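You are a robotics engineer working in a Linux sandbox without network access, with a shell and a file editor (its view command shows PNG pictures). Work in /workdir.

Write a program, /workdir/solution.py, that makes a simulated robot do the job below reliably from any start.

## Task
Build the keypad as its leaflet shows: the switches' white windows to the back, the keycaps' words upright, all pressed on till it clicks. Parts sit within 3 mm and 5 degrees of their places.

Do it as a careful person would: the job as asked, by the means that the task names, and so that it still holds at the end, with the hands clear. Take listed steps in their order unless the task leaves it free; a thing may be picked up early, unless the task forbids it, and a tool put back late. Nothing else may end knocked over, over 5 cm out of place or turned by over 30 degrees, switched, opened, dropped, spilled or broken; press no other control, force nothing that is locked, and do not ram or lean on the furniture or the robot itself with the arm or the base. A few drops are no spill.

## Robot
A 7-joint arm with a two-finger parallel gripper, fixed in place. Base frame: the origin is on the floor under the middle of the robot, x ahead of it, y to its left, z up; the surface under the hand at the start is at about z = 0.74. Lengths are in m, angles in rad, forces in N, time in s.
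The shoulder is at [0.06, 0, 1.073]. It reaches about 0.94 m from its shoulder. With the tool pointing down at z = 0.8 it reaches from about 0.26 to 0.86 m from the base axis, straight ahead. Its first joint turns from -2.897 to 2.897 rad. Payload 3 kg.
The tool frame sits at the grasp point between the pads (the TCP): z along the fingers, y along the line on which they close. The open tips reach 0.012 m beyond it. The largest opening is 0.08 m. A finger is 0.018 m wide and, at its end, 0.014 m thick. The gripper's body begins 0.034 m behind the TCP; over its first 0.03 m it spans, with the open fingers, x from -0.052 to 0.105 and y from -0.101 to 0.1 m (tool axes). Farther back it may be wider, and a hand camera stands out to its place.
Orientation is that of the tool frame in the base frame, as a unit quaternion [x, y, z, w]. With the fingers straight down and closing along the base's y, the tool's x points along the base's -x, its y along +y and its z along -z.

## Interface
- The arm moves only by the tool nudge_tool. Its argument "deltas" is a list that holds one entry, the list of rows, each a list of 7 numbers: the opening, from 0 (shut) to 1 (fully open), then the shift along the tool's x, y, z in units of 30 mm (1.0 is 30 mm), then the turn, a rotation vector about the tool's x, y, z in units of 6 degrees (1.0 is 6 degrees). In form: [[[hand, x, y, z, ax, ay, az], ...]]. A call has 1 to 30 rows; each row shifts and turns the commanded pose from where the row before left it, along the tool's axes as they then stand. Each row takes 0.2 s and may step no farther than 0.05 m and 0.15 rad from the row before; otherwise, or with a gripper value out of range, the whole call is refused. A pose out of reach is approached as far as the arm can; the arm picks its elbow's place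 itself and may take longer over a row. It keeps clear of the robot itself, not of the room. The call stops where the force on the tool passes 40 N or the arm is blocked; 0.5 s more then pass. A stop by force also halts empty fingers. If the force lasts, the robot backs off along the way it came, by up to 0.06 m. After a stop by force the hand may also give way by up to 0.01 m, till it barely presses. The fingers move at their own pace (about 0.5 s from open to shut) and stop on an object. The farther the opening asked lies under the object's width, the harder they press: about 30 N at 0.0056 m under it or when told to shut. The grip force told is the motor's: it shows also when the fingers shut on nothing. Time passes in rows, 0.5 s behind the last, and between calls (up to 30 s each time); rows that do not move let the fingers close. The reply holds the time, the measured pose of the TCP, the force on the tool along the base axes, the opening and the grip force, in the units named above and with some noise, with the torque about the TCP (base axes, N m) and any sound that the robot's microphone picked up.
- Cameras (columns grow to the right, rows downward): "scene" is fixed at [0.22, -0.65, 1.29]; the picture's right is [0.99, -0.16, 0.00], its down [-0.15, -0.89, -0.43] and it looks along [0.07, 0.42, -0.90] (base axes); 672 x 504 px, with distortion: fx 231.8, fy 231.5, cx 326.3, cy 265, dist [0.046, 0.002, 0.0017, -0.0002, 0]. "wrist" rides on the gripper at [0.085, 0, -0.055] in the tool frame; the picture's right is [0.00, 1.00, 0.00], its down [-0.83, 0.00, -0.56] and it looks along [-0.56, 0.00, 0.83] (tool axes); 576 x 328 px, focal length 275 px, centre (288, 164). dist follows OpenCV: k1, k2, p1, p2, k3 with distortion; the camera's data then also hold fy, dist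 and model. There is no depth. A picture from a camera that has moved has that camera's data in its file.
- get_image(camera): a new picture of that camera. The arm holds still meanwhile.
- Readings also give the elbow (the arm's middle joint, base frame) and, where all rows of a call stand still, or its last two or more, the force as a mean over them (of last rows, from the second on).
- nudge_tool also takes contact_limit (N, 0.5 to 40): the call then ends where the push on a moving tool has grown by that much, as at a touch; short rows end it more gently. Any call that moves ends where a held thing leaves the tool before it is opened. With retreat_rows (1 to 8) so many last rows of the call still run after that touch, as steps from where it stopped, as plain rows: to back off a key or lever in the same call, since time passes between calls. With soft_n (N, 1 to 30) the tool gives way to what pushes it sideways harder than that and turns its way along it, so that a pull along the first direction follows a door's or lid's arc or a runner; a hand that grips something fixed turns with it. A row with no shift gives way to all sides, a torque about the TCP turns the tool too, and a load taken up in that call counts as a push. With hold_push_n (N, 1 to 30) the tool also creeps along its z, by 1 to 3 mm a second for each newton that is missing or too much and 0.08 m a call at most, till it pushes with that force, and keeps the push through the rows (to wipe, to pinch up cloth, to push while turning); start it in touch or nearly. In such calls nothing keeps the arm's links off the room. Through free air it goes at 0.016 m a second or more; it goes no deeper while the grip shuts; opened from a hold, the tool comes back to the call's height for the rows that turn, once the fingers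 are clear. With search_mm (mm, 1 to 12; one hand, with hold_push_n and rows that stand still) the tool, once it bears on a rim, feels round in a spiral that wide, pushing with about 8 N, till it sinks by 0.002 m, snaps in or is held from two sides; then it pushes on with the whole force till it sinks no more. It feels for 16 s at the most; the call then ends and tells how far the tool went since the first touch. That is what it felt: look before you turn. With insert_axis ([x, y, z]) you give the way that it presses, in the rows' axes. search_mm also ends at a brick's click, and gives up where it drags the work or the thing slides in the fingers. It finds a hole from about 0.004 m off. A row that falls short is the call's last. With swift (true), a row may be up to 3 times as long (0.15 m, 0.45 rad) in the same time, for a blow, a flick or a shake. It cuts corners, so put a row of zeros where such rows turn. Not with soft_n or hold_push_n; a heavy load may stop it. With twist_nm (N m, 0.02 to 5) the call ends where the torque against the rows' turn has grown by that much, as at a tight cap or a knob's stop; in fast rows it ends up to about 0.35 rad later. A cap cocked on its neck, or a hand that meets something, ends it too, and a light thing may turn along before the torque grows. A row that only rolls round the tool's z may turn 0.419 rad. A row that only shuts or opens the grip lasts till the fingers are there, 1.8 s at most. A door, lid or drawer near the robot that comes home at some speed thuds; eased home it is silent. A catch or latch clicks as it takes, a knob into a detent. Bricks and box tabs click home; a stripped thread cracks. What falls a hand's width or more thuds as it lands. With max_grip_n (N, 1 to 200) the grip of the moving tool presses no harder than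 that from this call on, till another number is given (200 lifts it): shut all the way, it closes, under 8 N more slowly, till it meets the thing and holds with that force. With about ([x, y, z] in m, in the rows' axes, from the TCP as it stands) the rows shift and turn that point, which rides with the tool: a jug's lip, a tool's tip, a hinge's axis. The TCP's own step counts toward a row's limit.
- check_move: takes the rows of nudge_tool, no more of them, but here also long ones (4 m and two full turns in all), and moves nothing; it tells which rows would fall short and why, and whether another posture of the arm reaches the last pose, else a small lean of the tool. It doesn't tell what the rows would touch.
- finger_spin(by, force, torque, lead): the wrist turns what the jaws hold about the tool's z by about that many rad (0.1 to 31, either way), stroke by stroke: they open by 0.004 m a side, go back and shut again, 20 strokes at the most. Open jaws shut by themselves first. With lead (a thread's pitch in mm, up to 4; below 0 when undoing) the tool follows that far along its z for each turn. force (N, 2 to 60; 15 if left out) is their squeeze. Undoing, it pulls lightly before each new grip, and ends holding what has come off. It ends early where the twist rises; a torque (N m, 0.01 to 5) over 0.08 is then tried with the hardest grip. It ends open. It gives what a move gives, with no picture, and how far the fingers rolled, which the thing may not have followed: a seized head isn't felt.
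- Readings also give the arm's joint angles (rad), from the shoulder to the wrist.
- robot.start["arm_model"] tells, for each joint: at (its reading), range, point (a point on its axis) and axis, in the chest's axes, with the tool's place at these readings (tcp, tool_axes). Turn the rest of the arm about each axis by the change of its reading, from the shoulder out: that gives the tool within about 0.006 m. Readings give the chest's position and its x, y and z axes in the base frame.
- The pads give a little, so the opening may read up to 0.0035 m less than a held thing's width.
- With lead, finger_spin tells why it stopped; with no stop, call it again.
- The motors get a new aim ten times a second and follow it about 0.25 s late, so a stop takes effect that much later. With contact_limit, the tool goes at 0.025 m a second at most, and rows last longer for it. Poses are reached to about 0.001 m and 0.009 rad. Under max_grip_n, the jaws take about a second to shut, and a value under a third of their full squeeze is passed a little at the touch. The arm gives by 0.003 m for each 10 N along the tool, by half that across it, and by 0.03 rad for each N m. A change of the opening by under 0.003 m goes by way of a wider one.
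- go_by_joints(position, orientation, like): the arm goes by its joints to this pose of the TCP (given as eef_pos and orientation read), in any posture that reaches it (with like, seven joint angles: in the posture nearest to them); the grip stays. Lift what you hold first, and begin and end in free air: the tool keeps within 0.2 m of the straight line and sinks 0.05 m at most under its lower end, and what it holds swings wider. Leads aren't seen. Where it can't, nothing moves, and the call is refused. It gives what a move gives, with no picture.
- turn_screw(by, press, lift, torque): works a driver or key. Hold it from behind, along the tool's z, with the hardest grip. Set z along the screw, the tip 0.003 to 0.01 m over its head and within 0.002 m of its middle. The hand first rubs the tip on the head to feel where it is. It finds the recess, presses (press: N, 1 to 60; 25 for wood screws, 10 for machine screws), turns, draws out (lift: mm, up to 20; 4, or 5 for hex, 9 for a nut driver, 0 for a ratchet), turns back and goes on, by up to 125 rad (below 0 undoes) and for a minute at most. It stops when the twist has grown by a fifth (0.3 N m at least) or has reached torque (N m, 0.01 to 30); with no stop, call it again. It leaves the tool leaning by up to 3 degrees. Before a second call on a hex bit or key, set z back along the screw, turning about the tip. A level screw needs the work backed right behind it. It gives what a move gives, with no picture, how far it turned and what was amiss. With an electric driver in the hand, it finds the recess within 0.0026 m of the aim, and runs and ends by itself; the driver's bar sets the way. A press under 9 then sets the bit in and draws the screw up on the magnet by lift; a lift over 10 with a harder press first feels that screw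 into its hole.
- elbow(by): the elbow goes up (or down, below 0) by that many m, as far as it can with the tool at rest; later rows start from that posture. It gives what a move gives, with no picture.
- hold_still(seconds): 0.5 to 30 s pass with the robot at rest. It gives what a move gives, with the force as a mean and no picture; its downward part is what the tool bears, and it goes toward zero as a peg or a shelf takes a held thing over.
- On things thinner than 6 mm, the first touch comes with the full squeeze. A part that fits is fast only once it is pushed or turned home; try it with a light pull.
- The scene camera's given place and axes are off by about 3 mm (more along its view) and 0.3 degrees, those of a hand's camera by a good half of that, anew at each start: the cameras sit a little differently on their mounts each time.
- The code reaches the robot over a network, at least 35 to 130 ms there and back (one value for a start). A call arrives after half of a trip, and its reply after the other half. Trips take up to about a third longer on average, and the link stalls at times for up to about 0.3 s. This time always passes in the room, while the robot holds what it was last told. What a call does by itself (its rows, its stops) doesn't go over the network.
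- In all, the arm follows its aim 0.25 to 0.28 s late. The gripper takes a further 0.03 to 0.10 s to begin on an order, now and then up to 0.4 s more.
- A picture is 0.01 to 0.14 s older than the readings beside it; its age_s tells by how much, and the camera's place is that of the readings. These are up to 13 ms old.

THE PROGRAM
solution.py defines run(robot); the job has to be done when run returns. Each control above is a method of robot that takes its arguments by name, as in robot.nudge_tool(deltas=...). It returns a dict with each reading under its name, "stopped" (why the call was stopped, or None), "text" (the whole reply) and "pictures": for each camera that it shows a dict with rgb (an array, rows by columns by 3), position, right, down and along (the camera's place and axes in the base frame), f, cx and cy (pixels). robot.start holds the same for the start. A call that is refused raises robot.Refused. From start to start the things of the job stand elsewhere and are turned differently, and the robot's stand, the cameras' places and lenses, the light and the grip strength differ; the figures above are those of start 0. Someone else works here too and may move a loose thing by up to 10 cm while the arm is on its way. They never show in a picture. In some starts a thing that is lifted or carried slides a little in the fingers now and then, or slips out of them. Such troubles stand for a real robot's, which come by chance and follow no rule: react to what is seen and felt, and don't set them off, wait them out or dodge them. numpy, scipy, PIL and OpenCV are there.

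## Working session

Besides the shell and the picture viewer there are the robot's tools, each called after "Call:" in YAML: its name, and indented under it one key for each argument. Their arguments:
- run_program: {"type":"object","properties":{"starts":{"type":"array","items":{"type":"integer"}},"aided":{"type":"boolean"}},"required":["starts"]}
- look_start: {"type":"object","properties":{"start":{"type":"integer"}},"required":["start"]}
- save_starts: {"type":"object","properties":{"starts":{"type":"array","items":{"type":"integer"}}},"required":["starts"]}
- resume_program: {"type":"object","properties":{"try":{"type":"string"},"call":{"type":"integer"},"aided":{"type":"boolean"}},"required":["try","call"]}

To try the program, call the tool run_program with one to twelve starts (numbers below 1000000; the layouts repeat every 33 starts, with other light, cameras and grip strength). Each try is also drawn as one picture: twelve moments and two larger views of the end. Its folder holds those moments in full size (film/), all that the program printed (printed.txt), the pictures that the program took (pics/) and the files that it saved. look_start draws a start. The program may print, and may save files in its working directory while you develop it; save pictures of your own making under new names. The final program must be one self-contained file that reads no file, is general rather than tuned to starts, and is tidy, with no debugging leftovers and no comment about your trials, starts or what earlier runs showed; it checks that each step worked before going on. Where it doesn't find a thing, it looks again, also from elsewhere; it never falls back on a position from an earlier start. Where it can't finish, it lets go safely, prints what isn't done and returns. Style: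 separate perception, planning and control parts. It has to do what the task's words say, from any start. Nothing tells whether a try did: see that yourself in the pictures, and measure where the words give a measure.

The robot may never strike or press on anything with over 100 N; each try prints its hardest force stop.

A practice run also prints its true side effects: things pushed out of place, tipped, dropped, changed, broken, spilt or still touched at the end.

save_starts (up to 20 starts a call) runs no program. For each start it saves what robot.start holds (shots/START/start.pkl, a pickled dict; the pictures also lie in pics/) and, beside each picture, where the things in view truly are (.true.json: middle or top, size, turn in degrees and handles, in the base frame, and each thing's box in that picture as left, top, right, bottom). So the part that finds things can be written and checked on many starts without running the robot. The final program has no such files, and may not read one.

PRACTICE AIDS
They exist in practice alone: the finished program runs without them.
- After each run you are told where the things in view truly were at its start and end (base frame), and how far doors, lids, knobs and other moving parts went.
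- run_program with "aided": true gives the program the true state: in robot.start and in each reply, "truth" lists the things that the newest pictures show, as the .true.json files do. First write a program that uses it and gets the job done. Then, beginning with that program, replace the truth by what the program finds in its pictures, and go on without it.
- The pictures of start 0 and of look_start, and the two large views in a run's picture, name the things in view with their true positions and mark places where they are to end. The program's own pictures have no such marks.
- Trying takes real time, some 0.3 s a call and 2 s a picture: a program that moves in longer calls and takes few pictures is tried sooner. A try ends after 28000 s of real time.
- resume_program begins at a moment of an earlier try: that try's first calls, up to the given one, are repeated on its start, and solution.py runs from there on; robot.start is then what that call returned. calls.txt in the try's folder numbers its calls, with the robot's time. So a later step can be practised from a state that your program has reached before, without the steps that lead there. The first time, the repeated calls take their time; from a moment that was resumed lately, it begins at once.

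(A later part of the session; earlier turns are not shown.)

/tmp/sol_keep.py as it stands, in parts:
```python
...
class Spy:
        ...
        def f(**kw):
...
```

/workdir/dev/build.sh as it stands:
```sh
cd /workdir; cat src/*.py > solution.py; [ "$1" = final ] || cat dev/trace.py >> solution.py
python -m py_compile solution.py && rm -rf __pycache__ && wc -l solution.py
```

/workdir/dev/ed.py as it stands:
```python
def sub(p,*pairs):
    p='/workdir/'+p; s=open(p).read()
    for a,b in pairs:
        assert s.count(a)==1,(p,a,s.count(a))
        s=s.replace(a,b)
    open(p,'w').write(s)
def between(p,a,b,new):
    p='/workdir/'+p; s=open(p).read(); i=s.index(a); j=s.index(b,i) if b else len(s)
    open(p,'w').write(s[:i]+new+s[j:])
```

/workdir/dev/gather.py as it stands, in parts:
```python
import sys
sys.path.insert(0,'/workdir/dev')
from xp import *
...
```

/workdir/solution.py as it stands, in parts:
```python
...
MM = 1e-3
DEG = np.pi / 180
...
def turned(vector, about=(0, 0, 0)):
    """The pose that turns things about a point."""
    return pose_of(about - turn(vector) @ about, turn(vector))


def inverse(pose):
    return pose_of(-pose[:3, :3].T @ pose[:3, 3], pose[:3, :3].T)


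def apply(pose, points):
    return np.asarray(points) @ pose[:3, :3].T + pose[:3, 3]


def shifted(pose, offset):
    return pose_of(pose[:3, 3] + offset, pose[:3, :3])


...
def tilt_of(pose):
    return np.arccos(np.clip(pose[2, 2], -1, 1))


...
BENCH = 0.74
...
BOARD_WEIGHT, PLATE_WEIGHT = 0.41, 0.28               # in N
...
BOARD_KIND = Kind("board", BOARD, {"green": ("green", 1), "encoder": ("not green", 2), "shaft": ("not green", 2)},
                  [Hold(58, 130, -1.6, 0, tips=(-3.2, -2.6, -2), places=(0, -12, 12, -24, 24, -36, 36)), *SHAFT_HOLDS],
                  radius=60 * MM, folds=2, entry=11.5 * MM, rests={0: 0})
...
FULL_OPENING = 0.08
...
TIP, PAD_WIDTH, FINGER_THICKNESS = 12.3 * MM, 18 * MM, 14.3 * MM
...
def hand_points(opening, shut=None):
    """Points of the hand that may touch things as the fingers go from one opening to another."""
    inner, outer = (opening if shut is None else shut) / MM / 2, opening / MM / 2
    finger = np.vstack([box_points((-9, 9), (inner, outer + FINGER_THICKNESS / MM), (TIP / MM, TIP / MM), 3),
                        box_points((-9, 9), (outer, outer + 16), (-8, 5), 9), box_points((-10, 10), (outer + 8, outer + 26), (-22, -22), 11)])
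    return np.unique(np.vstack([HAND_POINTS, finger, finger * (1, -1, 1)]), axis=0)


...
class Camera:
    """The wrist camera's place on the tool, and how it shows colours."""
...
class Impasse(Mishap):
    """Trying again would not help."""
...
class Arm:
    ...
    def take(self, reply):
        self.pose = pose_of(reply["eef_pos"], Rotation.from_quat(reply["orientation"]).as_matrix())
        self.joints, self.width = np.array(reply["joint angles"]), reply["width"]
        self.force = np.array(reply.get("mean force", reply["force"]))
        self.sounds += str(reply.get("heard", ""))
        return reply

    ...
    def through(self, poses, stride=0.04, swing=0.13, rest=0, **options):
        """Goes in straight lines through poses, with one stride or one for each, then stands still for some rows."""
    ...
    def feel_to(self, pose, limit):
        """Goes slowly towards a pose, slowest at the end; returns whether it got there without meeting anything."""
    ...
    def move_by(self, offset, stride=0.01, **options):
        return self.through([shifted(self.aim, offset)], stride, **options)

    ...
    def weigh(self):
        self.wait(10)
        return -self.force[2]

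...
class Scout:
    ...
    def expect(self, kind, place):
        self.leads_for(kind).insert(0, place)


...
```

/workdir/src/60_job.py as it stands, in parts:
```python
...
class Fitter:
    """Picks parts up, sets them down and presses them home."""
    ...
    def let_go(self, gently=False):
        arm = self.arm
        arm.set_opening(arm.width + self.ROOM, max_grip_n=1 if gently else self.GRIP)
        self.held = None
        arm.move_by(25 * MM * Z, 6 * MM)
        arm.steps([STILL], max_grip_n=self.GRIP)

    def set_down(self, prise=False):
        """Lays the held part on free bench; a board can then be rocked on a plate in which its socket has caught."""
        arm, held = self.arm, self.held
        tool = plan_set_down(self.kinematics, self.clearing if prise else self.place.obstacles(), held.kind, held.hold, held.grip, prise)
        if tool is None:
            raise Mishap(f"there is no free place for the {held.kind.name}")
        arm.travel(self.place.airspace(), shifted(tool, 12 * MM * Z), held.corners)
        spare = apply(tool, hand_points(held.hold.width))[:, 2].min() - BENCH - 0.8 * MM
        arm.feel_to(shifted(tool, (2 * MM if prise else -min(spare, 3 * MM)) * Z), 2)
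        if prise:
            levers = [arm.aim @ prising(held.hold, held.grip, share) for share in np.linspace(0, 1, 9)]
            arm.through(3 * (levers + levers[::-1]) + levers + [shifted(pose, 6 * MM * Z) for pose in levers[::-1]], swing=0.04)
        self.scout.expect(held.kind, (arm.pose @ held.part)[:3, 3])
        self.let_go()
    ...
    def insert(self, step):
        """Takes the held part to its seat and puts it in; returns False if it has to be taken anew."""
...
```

View /tmp/a163.png

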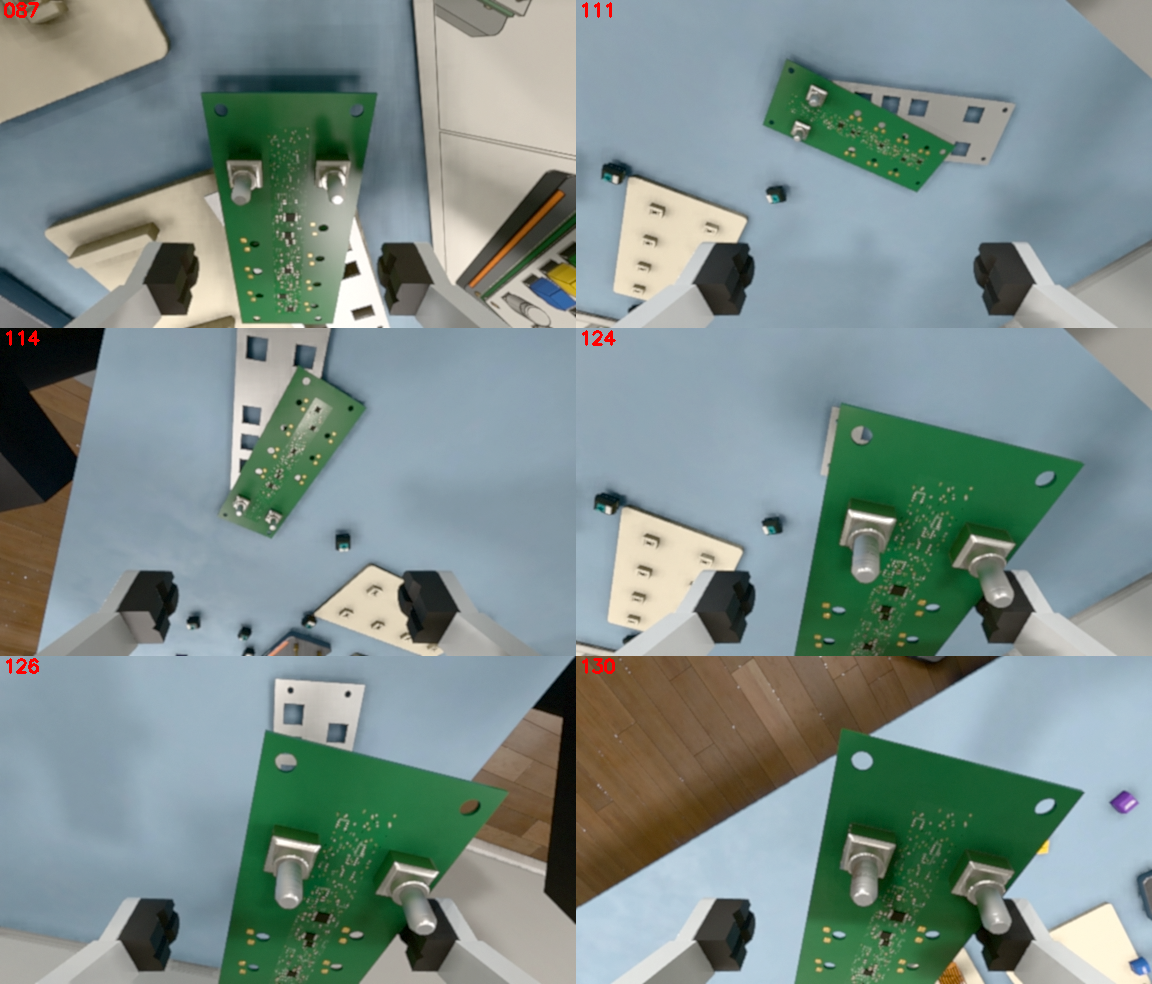

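```bash
cd /workdir && cat dev/exph.py | cut -c1-260; grep -n -A22 "^def prising\|^def plan_straddle" src/*.py | cut -c1-200; grep -n -A40 "^def plan_set_down" src/*.py | cut -d- -f3- | cut -c1-200; grep -n -B1 -A42 "    def find" src/55_scout.py | cut -c1-200
```

```text
import pickle as _p
def setup(robot):
    st = _p.load(open('/workdir/shots/13/start.pkl', 'rb')) if False else None
    class A(Arm):
        def __init__(s, robot):
            s.robot = robot; s.camera = Camera(); s.hand = 0.0; s.sounds = ''; s.take(robot.start); s.aim = s.pose
    return A(robot)
def P(arm, t=''): print(t, np.round(arm.pose[:3, 3] * 1e3, 1), 'tilt %.1f' % (180 - tilt_of(arm.pose) / DEG), 'w %.1f' % (arm.width * 1e3), 'F', arm.force, arm.sounds); arm.sounds = ''
def weigh(arm, t=3):
    r = arm.robot.hold_still(seconds=t); arm.take(r); print('   weigh', r.get('mean force'), r.get('ft_torque'), [k for k in r if 'mean' in k])
src/41_plan.py:235:def prising(hold, grip, share=1.0):
src/41_plan.py-236-    """The tool's move, in its own frame, that levers a held board up about the end with the socket."""
src/41_plan.py-237-    return inverse(hold.frame @ grip) @ turned(-Y * share * 32 * DEG, SOCKET_END) @ hold.frame @ grip
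src/41_plan.py-238-
src/41_plan.py-239-
src/41_plan.py:240:def plan_straddle(kinematics, pose):
src/41_plan.py-241-    """The tool's pose astride the middle of a board that lies on the bench, with the fingertips all but down."""
src/41_plan.py-242-    tools = np.array([pose_of((*pose[:2, 3], BENCH + TIP + 1.2 * MM), tool_down(heading(pose[:3, 0]) + flip)) for flip in (0, np.pi)])
src/41_plan.py-243-    return tools[kinematics.solve(tools)[1].argmax()]
src/41_plan.py-244-
src/41_plan.py-245-
src/41_plan.py-246-def plan_set_down(kinematics, relief, kind, hold, grip, prise=False):
src/41_plan.py-247-    """The tool's pose for setting a held part down on free bench, turned as on the keypad; None if there is none."""
src/41_plan.py-248-    hand = hand_points(hold.width + 6 * MM, hold.width)
src/41_plan.py-249-    rest = turned(Y * best_rest(kind, hold, grip)[0]) @ inverse(hold.frame) @ pose_of(-SOCKET_END * prise / 2)
src/41_plan.py-250-    rest[2, 3] -= min(lowest(kind.shape, rest), apply(rest @ hold.frame @ grip, hand)[:, 2].min() - 0.5 * MM)
src/41_plan.py-251-    rest[:2, 3] -= inverse(hold.frame)[:2, 3] * (not kind.small)
src/41_plan.py-252-    slices, places = relief.window(apply(relief.frame, [(-0.45, -0.3, 0), (0.3, 0.15, 0)]), 0)
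src/41_plan.py-253-    room = ndimage.distance_transform_edt(np.pad(relief.heights[slices] < BENCH + 2 * MM, 1))[1:-1, 1:-1] * relief.CELL
src/41_plan.py-254-    places, room = places[::15, ::15].reshape(-1, 3), room[::15, ::15].ravel()
src/41_plan.py-255-    needed = 0.03 if kind.small else 0.14 if prise else 0.1
src/41_plan.py-256-    costs = (np.abs(np.linalg.norm((places - kinematics.shoulder)[:, :2], axis=1) - 0.52) / 0.05
src/41_plan.py-257-             + np.linalg.norm(places - relief.frame[:3, 3], axis=1) / 0.15
src/41_plan.py-258-             + 8 * ramp(room, needed + 0.025, needed / 2) + 2 * ramp(room, 0.12, 0.05))
src/41_plan.py-259-    yaws = heading(relief.frame[:3, 0]) + heading(hold.frame[:3, 0]) + np.array(sorted(range(-180, 180, 15), key=abs)) * DEG
src/41_plan.py-260-    corners = apply(inverse(hold.frame @ grip), kind.shape.corners)
src/41_plan.py-261-    for place in places[np.argsort(costs)[:150:3]]:
src/41_plan.py-262-        tools = np.array([pose_of(place, turn(Z * yaw)) @ rest @ hold.frame @ grip for yaw in yaws])
src/41_plan.py:246:def plan_set_down(kinematics, relief, kind, hold, grip, prise=False):
    """The tool's pose for setting a held part down on free bench, turned as on the keypad; None if there is none."""
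    hand = hand_points(hold.width + 6 * MM, hold.width)
    rest = turned(Y * best_rest(kind, hold, grip)[0]) @ inverse(hold.frame) @ pose_of(-SOCKET_END * prise / 2)
    rest[2, 3] -= min(lowest(kind.shape, rest), apply(rest @ hold.frame @ grip, hand)[:, 2].min() - 0.5 * MM)
    rest[:2, 3] -= inverse(hold.frame)[:2, 3] * (not kind.small)
    slices, places = relief.window(apply(relief.frame, [(-0.45, -0.3, 0), (0.3, 0.15, 0)]), 0)
    room = ndimage.distance_transform_edt(np.pad(relief.heights[slices] < BENCH + 2 * MM, 1))[1:-1, 1:-1] * relief.CELL
    places, room = places[::15, ::15].reshape(-1, 3), room[::15, ::15].ravel()
    needed = 0.03 if kind.small else 0.14 if prise else 0.1
    costs = (np.abs(np.linalg.norm((places - kinematics.shoulder)[:, :2], axis=1) - 0.52) / 0.05
             + np.linalg.norm(places - relief.frame[:3, 3], axis=1) / 0.15
             + 8 * ramp(room, needed + 0.025, needed / 2) + 2 * ramp(room, 0.12, 0.05))
    yaws = heading(relief.frame[:3, 0]) + heading(hold.frame[:3, 0]) + np.array(sorted(range(-180, 180, 15), key=abs)) * DEG
    corners = apply(inverse(hold.frame @ grip), kind.shape.corners)
    for place in places[np.argsort(costs)[:150:3]]:
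        tools = np.array([pose_of(place, turn(Z * yaw)) @ rest @ hold.frame @ grip for yaw in yaws])
        good = relief.gaps(tools, corners) > -1 * MM
        for poses in [tools, tools @ prising(hold, grip)][:1 + prise]:
            good &= kinematics.solve(poses)[1] & (relief.gaps(poses, hand) > 0)
        if good.any():
            return tools[good.argmax()]
    return None
186-
187:    def find_stray(self, kind, least_belief):
188-        """A sighting of a part that has come to lie on or by the keypad since the last step was done."""
189-        views, self.close_ups = self.close_ups, []
190-        grid = level_grid(pose_of((*self.place.keypad[:2, 3], BENCH), self.place.keypad[:3, :3]), (-0.12, 0.12), (-0.07, 0.07), kind.radius / 10)
191-        sightings = (self.examine(kind, lead, least_belief, views) for _, lead in spots(kind, views, grid, np.arange(6, 58, 3) * MM)[:2])
192-        return next(filter(None, sightings), None)
193-
194:    def find(self, kind):
195-        """Follows the leads, and surveys the bench from elsewhere when they run out."""
196-        for again, least_belief in enumerate((0.6, 0.5, 0.35)):
197-            if again:
198-                self.survey(*next(self.other_ways))
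199-            sighting, leads = self.find_stray(kind, least_belief), self.leads_for(kind)
200-            while leads and not sighting:
201-                sighting = self.examine(kind, leads.pop(0), least_belief)
202-            if sighting:
203-                return sighting
204-        raise Mishap(f"no {kind.name} is to be seen")
205-
206-    def expect(self, kind, place):
207-        self.leads_for(kind).insert(0, place)
```

```bash
cd /workdir && cat > dev/x_shed.py <<'EOF'

np.set_printoptions(suppress=True, linewidth=200, precision=2)
class A(Arm):
    def __init__(s, robot):
        s.robot = robot; s.camera = Camera(); s.hand = 1.0; s.sounds = ''; s.take(robot.start); s.aim = s.pose
def P(arm, t=''): print(t, np.round(arm.pose[:3, 3] * 1e3, 1), 'tilt %.1f' % (180 - tilt_of(arm.pose) / DEG), 'w %.1f' % (arm.width * 1e3), 'F', arm.force, arm.sounds); arm.sounds = ''
def show(a, tag):
    r = a.robot.get_image(camera='wrist')
    for x in (r['truth']['things'] if isinstance(r['truth'], dict) else r['truth']):
        if x['name'] in ('keypad board', 'switch plate'): print('    ', tag, x['name'], x['centre'], x['yaw'], x['tilt'], 'in tool', apply(inverse(a.pose), x['centre']) * 1e3)
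def run(robot):
    a = A(robot); P(a, 'start'); show(a, 'start'); top = a.aim
    print('weight', a.weigh())
    for name, axis, angles in MODES:
        a.feel_to(shifted(top, -24 * MM * Z), 2); P(a, 'down'); low = a.aim
        for ang in angles:
            pose = low @ turned(axis * ang * DEG, TIP * Z)
            pose = shifted(pose, (BENCH + 2 * MM - apply(pose, hand_points(FULL_OPENING))[:, 2].min()) * Z)
            a.through([pose], 3 * MM, 0.04, rest=2); P(a, '%s %d' % (name, ang))
            if np.linalg.norm(a.force) > 12: break
        show(a, name)
        a.through([shifted(a.aim, 10 * MM * Z), top], 4 * MM, 0.06, rest=1); w = a.weigh(); print('weight', w); show(a, 'up')
        if w < 0.2: break
EOF
cat src/*.py dev/x_shed.py > solution.py; echo "MODES=[('pitch',Y,range(3,25,3)),('pitch',Y,range(-3,-25,-3)),('roll',X,range(3,25,3)),('roll',X,range(-3,-25,-3))]" >> solution.py
```

```text
(no output)
```

Call:
resume_program:
  try: "100_start163"
  call: 97
  aided: true

```text
start 163: the program ran to its end; ended at 300 s after 15 calls; force stops 0; side effects: none; picture: runs/101_start163/film.png
truly, at the start (base frame, m): keypad board middle [0.615, 0.519, 0.768], turned 116.0 degrees; switch plate middle [0.645, 0.498, 0.754], turned -44.0 degrees; red keycap middle [0.822, 0.355, 0.745], turned -32.0 degrees; key switch middle [0.459, 0.319, 0.749], turned 50.0 degrees; green keycap middle [0.655, 0.224, 0.751], turned 86.0 degrees; key switch middle [0.367, 0.275, 0.749], turned 169.0 degrees; yellow keycap middle [0.532, 0.146, 0.745], turned -67.0 degrees; key switch middle [0.407, 0.33, 0.749], turned -131.0 degrees; blue keycap middle [0.651, 0.346, 0.751], turned 46.0 degrees; white keycap middle [0.772, 0.294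, 0.751], turned 157.0 degrees; key switch middle [0.398, 0.419, 0.749], turned 45.0 degrees; purple keycap middle [0.463, 0.21, 0.745], turned -24.0 degrees; key switch middle [0.539, 0.621, 0.749], turned -13.0 degrees; orange keycap middle [0.789, 0.396, 0.745], turned 108.0 degrees; knurled knob middle [0.738, 0.411, 0.748], turned -38.0 degrees; knurled knob middle [0.688, 0.38, 0.754], turned 78.0 degrees
truly, at the end (base frame, m): keypad board middle [0.161, 0.436, 0.754], turned -55.0 degrees; switch plate middle [0.129, 0.448, 0.742], turned 152.0 degrees; key switch middle [0.269, 0.478, 0.749], turned -96.0 degrees; green keycap middle [0.655, 0.224, 0.751], turned 86.0 degrees; yellow keycap middle [0.532, 0.146, 0.745], turned -67.0 degrees; purple keycap middle [0.463, 0.21, 0.745], turned -24.0 degrees; knurled knob middle [0.738, 0.411, 0.748], turned -38.0 degrees; knurled knob middle [0.688, 0.38, 0.754], turned 78.0 degrees; switch rack middle [0.428, 0.541, 0.746], turned -45.0 degrees; keypad base middle [0.506, 0.357, 0.756], turned -45.0 degrees; plate rest middle [0.616, 0.467, 0.747], turned -45.0 degrees
start [177.  427.3 778.6] tilt 0.3 w 79.2 F [ 1.5  0.9 -0.9] 
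     start keypad board [0.161, 0.433, 0.779] -56.0 1 in tool [-15.65   6.59  -0.47]
     start switch plate [0.129, 0.448, 0.742] 152.0 0 in tool [-49.5   17.25  36.39]
weight 0.39
down [177.2 427.3 753.5] tilt 0.3 w 79.2 F [-0.5  0.7 -0.7] 
pitch 3 [176.6 428.  754.6] tilt 2.9 w 79.1 F [0.28 0.12 0.88] 
pitch 6 [176.  428.2 755.4] tilt 5.5 w 79.2 F [ 0.19 -0.41  2.14] 
pitch 9 [175.8 428.9 756.1] tilt 8.3 w 79.3 F [ 0.16 -0.57  2.99] 
pitch 12 [174.5 428.8 756.4] tilt 11.6 w 79.2 F [-0.18  0.21  2.31] 
pitch 15 [174.7 429.  757.7] tilt 14.5 w 79.3 F [-0.1  -0.31  1.79] 
pitch 18 [173.7 430.  757.1] tilt 17.8 w 79.2 F [0.35 0.14 1.06] 
pitch 21 [173.8 430.  756.6] tilt 21.0 w 79.2 F [ 0.05 -0.18 -0.25] 
pitch 24 [173.3 430.4 757.4] tilt 24.1 w 79.2 F [-0.17  0.07  0.13] 
     pitch keypad board [0.161, 0.436, 0.754] -55.0 0 in tool [-13.13   4.14  -2.16]
     pitch switch plate [0.129, 0.448, 0.742] 152.0 0 in tool [-47.    16.82  -4.19]
weight 0.01
     up keypad board [0.161, 0.436, 0.754] -55.0 0 in tool [-17.9    4.11  24.39]
     up switch plate [0.129, 0.448, 0.742] 152.0 0 in tool [-49.62  16.84  36.4 ]
```

```bash
cd /workdir && python3 - <<'EOF'
import sys; sys.path.insert(0,'/workdir/dev')
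from ed import *
sub('src/41_plan.py',('''def plan_set_down(''','''def plan_tipping(tool, way):
    """Poses that tip the open hand over ever farther, one way or the other, with the fingertips just off the bench."""
    poses = [tool @ turned(Y * way * angle * DEG, TIP * Z) for angle in range(3, 28, 3)]
    return [shifted(pose, (BENCH + 2 * MM - apply(pose, hand_points(FULL_OPENING))[:, 2].min()) * Z) for pose in poses]


def plan_set_down('''))
sub('src/60_job.py',('''        arm.move_by(25 * MM * Z, 6 * MM)
        self.scout.expect(BOARD_KIND, np.r_[middle[:2, 3], pose[2, 3]])
''','''        arm.move_by(25 * MM * Z, 6 * MM)
        self.shed(tool)
        self.scout.expect(BOARD_KIND, np.r_[middle[:2, 3], pose[2, 3]])

    def shed(self, tool):
        """Checks that the open hand came up empty from a pose, and tips a part off there whose edge sticks in a pad."""
        arm, ways = self.arm, [1, -1, 1, -1]
        while arm.weigh() > PLATE_WEIGHT / 2:
            if not ways:
                raise Impasse("a part is stuck fast to a finger")
            arm.feel_to(tool, 2)
            for pose in plan_tipping(tool, ways.pop(0)):
                if not arm.through([pose], 3 * MM, 0.04, rest=2) or np.linalg.norm(arm.force) > 1.5 * self.PUSH:
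                    break
            arm.through([shifted(arm.aim, 10 * MM * Z), shifted(tool, 25 * MM * Z)], 4 * MM, 0.06, rest=1)
'''))
EOF
cat > dev/x_shed2.py <<'EOF'
def run(robot):
    a = A(robot); a.kinematics = None; f = Fitter(a, None); show(a, 'start')
    old = a.through
    def through(*x, **k):
        r = old(*x, **k); P(a); return r
    a.through = through
    global plan_tipping
    pt = plan_tipping; plan_tipping = lambda tool, way: pt(tool, way * SIGN)
    f.shed(shifted(a.pose, -25 * MM * Z)); show(a, 'end'); print(a.force)
EOF
cat src/*.py dev/x_shed.py dev/x_shed2.py > solution.py; echo "SIGN=-1" >> solution.py
```

```text
(no output)
```

Call:
resume_program:
  try: "100_start163"
  call: 97
  aided: true

```text
start 163: the program ran to its end; ended at 303 s after 16 calls; force stops 0; side effects: none; picture: runs/102_start163/film.png
truly, at the start (base frame, m): keypad board middle [0.615, 0.519, 0.768], turned 116.0 degrees; switch plate middle [0.645, 0.498, 0.754], turned -44.0 degrees; red keycap middle [0.822, 0.355, 0.745], turned -32.0 degrees; key switch middle [0.459, 0.319, 0.749], turned 50.0 degrees; green keycap middle [0.655, 0.224, 0.751], turned 86.0 degrees; key switch middle [0.367, 0.275, 0.749], turned 169.0 degrees; yellow keycap middle [0.532, 0.146, 0.745], turned -67.0 degrees; key switch middle [0.407, 0.33, 0.749], turned -131.0 degrees; blue keycap middle [0.651, 0.346, 0.751], turned 46.0 degrees; white keycap middle [0.772, 0.294, 0.751], turned 157.0 degrees; key switch middle [0.398, 0.419, 0.749], turned 45.0 degrees; purple keycap middle [0.463, 0.21, 0.745], turned -24.0 degrees; key switch middle [0.539, 0.621, 0.749], turned -13.0 degrees; orange keycap middle [0.789, 0.396, 0.745],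 turned 108.0 degrees; knurled knob middle [0.738, 0.411, 0.748], turned -38.0 degrees; knurled knob middle [0.688, 0.38, 0.754], turned 78.0 degrees
truly, at the end (base frame, m): keypad board middle [0.166, 0.434, 0.754], turned -58.0 degrees; switch plate middle [0.128, 0.449, 0.742], turned 152.0 degrees; key switch middle [0.269, 0.478, 0.749], turned -96.0 degrees; green keycap middle [0.655, 0.224, 0.751], turned 86.0 degrees; yellow keycap middle [0.532, 0.146, 0.745], turned -67.0 degrees; purple keycap middle [0.463, 0.21, 0.745], turned -24.0 degrees; knurled knob middle [0.738, 0.411, 0.748], turned -38.0 degrees; knurled knob middle [0.688, 0.38, 0.754], turned 78.0 degrees; switch rack middle [0.428, 0.541, 0.746], turned -45.0 degrees; keypad base middle [0.506, 0.357, 0.756], turned -45.0 degrees; plate rest middle [0.616, 0.467, 0.747], turned -45.0 degrees
     start keypad board [0.161, 0.433, 0.779] -56.0 1 in tool [-15.65   6.59  -0.47]
     start switch plate [0.129, 0.448, 0.742] 152.0 0 in tool [-49.5   17.25  36.39]
 [177.2 427.2 752.3] tilt 0.2 w 79.3 F [-0.7  0.4  0.5] 
 [177.2 427.1 753.9] tilt 0.3 w 79.2 F [ 0.   0.6 -0.3] 
 [177.4 426.9 754.8] tilt 3.0 w 79.2 F [0.19 0.02 0.  ] 
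 [177.9 426.5 755.8] tilt 5.9 w 79.2 F [-0.31  0.05  0.02] 
 [177.8 426.3 756.2] tilt 8.9 w 79.2 F [-0.15  0.34  1.09] 
 [178.7 425.3 757.3] tilt 11.8 w 79.3 F [ 0.01 -0.12  1.02] 
 [179.5 425.2 757.6] tilt 14.6 w 79.3 F [-0.59  0.29  4.85] 
 [180.1 424.6 758.7] tilt 17.5 w 79.2 F [ 0.15 -0.21  5.55] 
 [180.3 424.3 758.6] tilt 20.8 w 79.2 F [-0.01  0.09  4.89] 
 [180.7 424.6 758.8] tilt 23.6 w 79.3 F [-0.52  0.54  3.66] 
 [181.5 424.1 757.6] tilt 27.2 w 79.2 F [-0.24  0.35 -0.25] 
 [177.1 428.  778.4] tilt 0.3 w 79.2 F [-0.8 -0.8  0.6] 
     end keypad board [0.166, 0.434, 0.754] -58.0 0 in tool [-12.23   3.21  24.31]
     end switch plate [0.128, 0.449, 0.742] 152.0 0 in tool [-50.28  18.1   36.31]
[-0.03 -0.04 -0.02]
```

```bash
cd /workdir && sh dev/build.sh final && cp -r src bak/src_103 && cp solution.py bak/solution_final_103.py && diff bak/solution_final_098.py solution.py; tail -n 8 solution.py
```

```text
2062 solution.py
1310a1311,1316
> def plan_tipping(tool, way):
>     """Poses that tip the open hand over ever farther, one way or the other, with the fingertips just off the bench."""
>     poses = [tool @ turned(Y * way * angle * DEG, TIP * Z) for angle in range(3, 28, 3)]
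>     return [shifted(pose, (BENCH + 2 * MM - apply(pose, hand_points(FULL_OPENING))[:, 2].min()) * Z) for pose in poses]
> 
> 
1845a1852
>         self.shed(tool)
1846a1854,1865
> 
>     def shed(self, tool):
>         """Checks that the open hand came up empty from a pose, and tips a part off there whose edge sticks in a pad."""
>         arm, ways = self.arm, [1, -1, 1, -1]
>         while arm.weigh() > PLATE_WEIGHT / 2:
>             if not ways:
>                 raise Impasse("a part is stuck fast to a finger")
>             arm.feel_to(tool, 2)
>             for pose in plan_tipping(tool, ways.pop(0)):
>                 if not arm.through([pose], 3 * MM, 0.04, rest=2) or np.linalg.norm(arm.force) > 1.5 * self.PUSH:
>                     break
>             arm.through([shifted(arm.aim, 10 * MM * Z), shifted(tool, 25 * MM * Z)], 4 * MM, 0.06, rest=1)


def run(robot):
    arm = Arm(robot)
    left = assemble(Fitter(arm, Scout(arm)))
    with suppress(Mishap):
        arm.move_by(0.06 * Z, 0.03)
    print("Not done: " + ", ".join(left) if left else "The keypad is built.")
```

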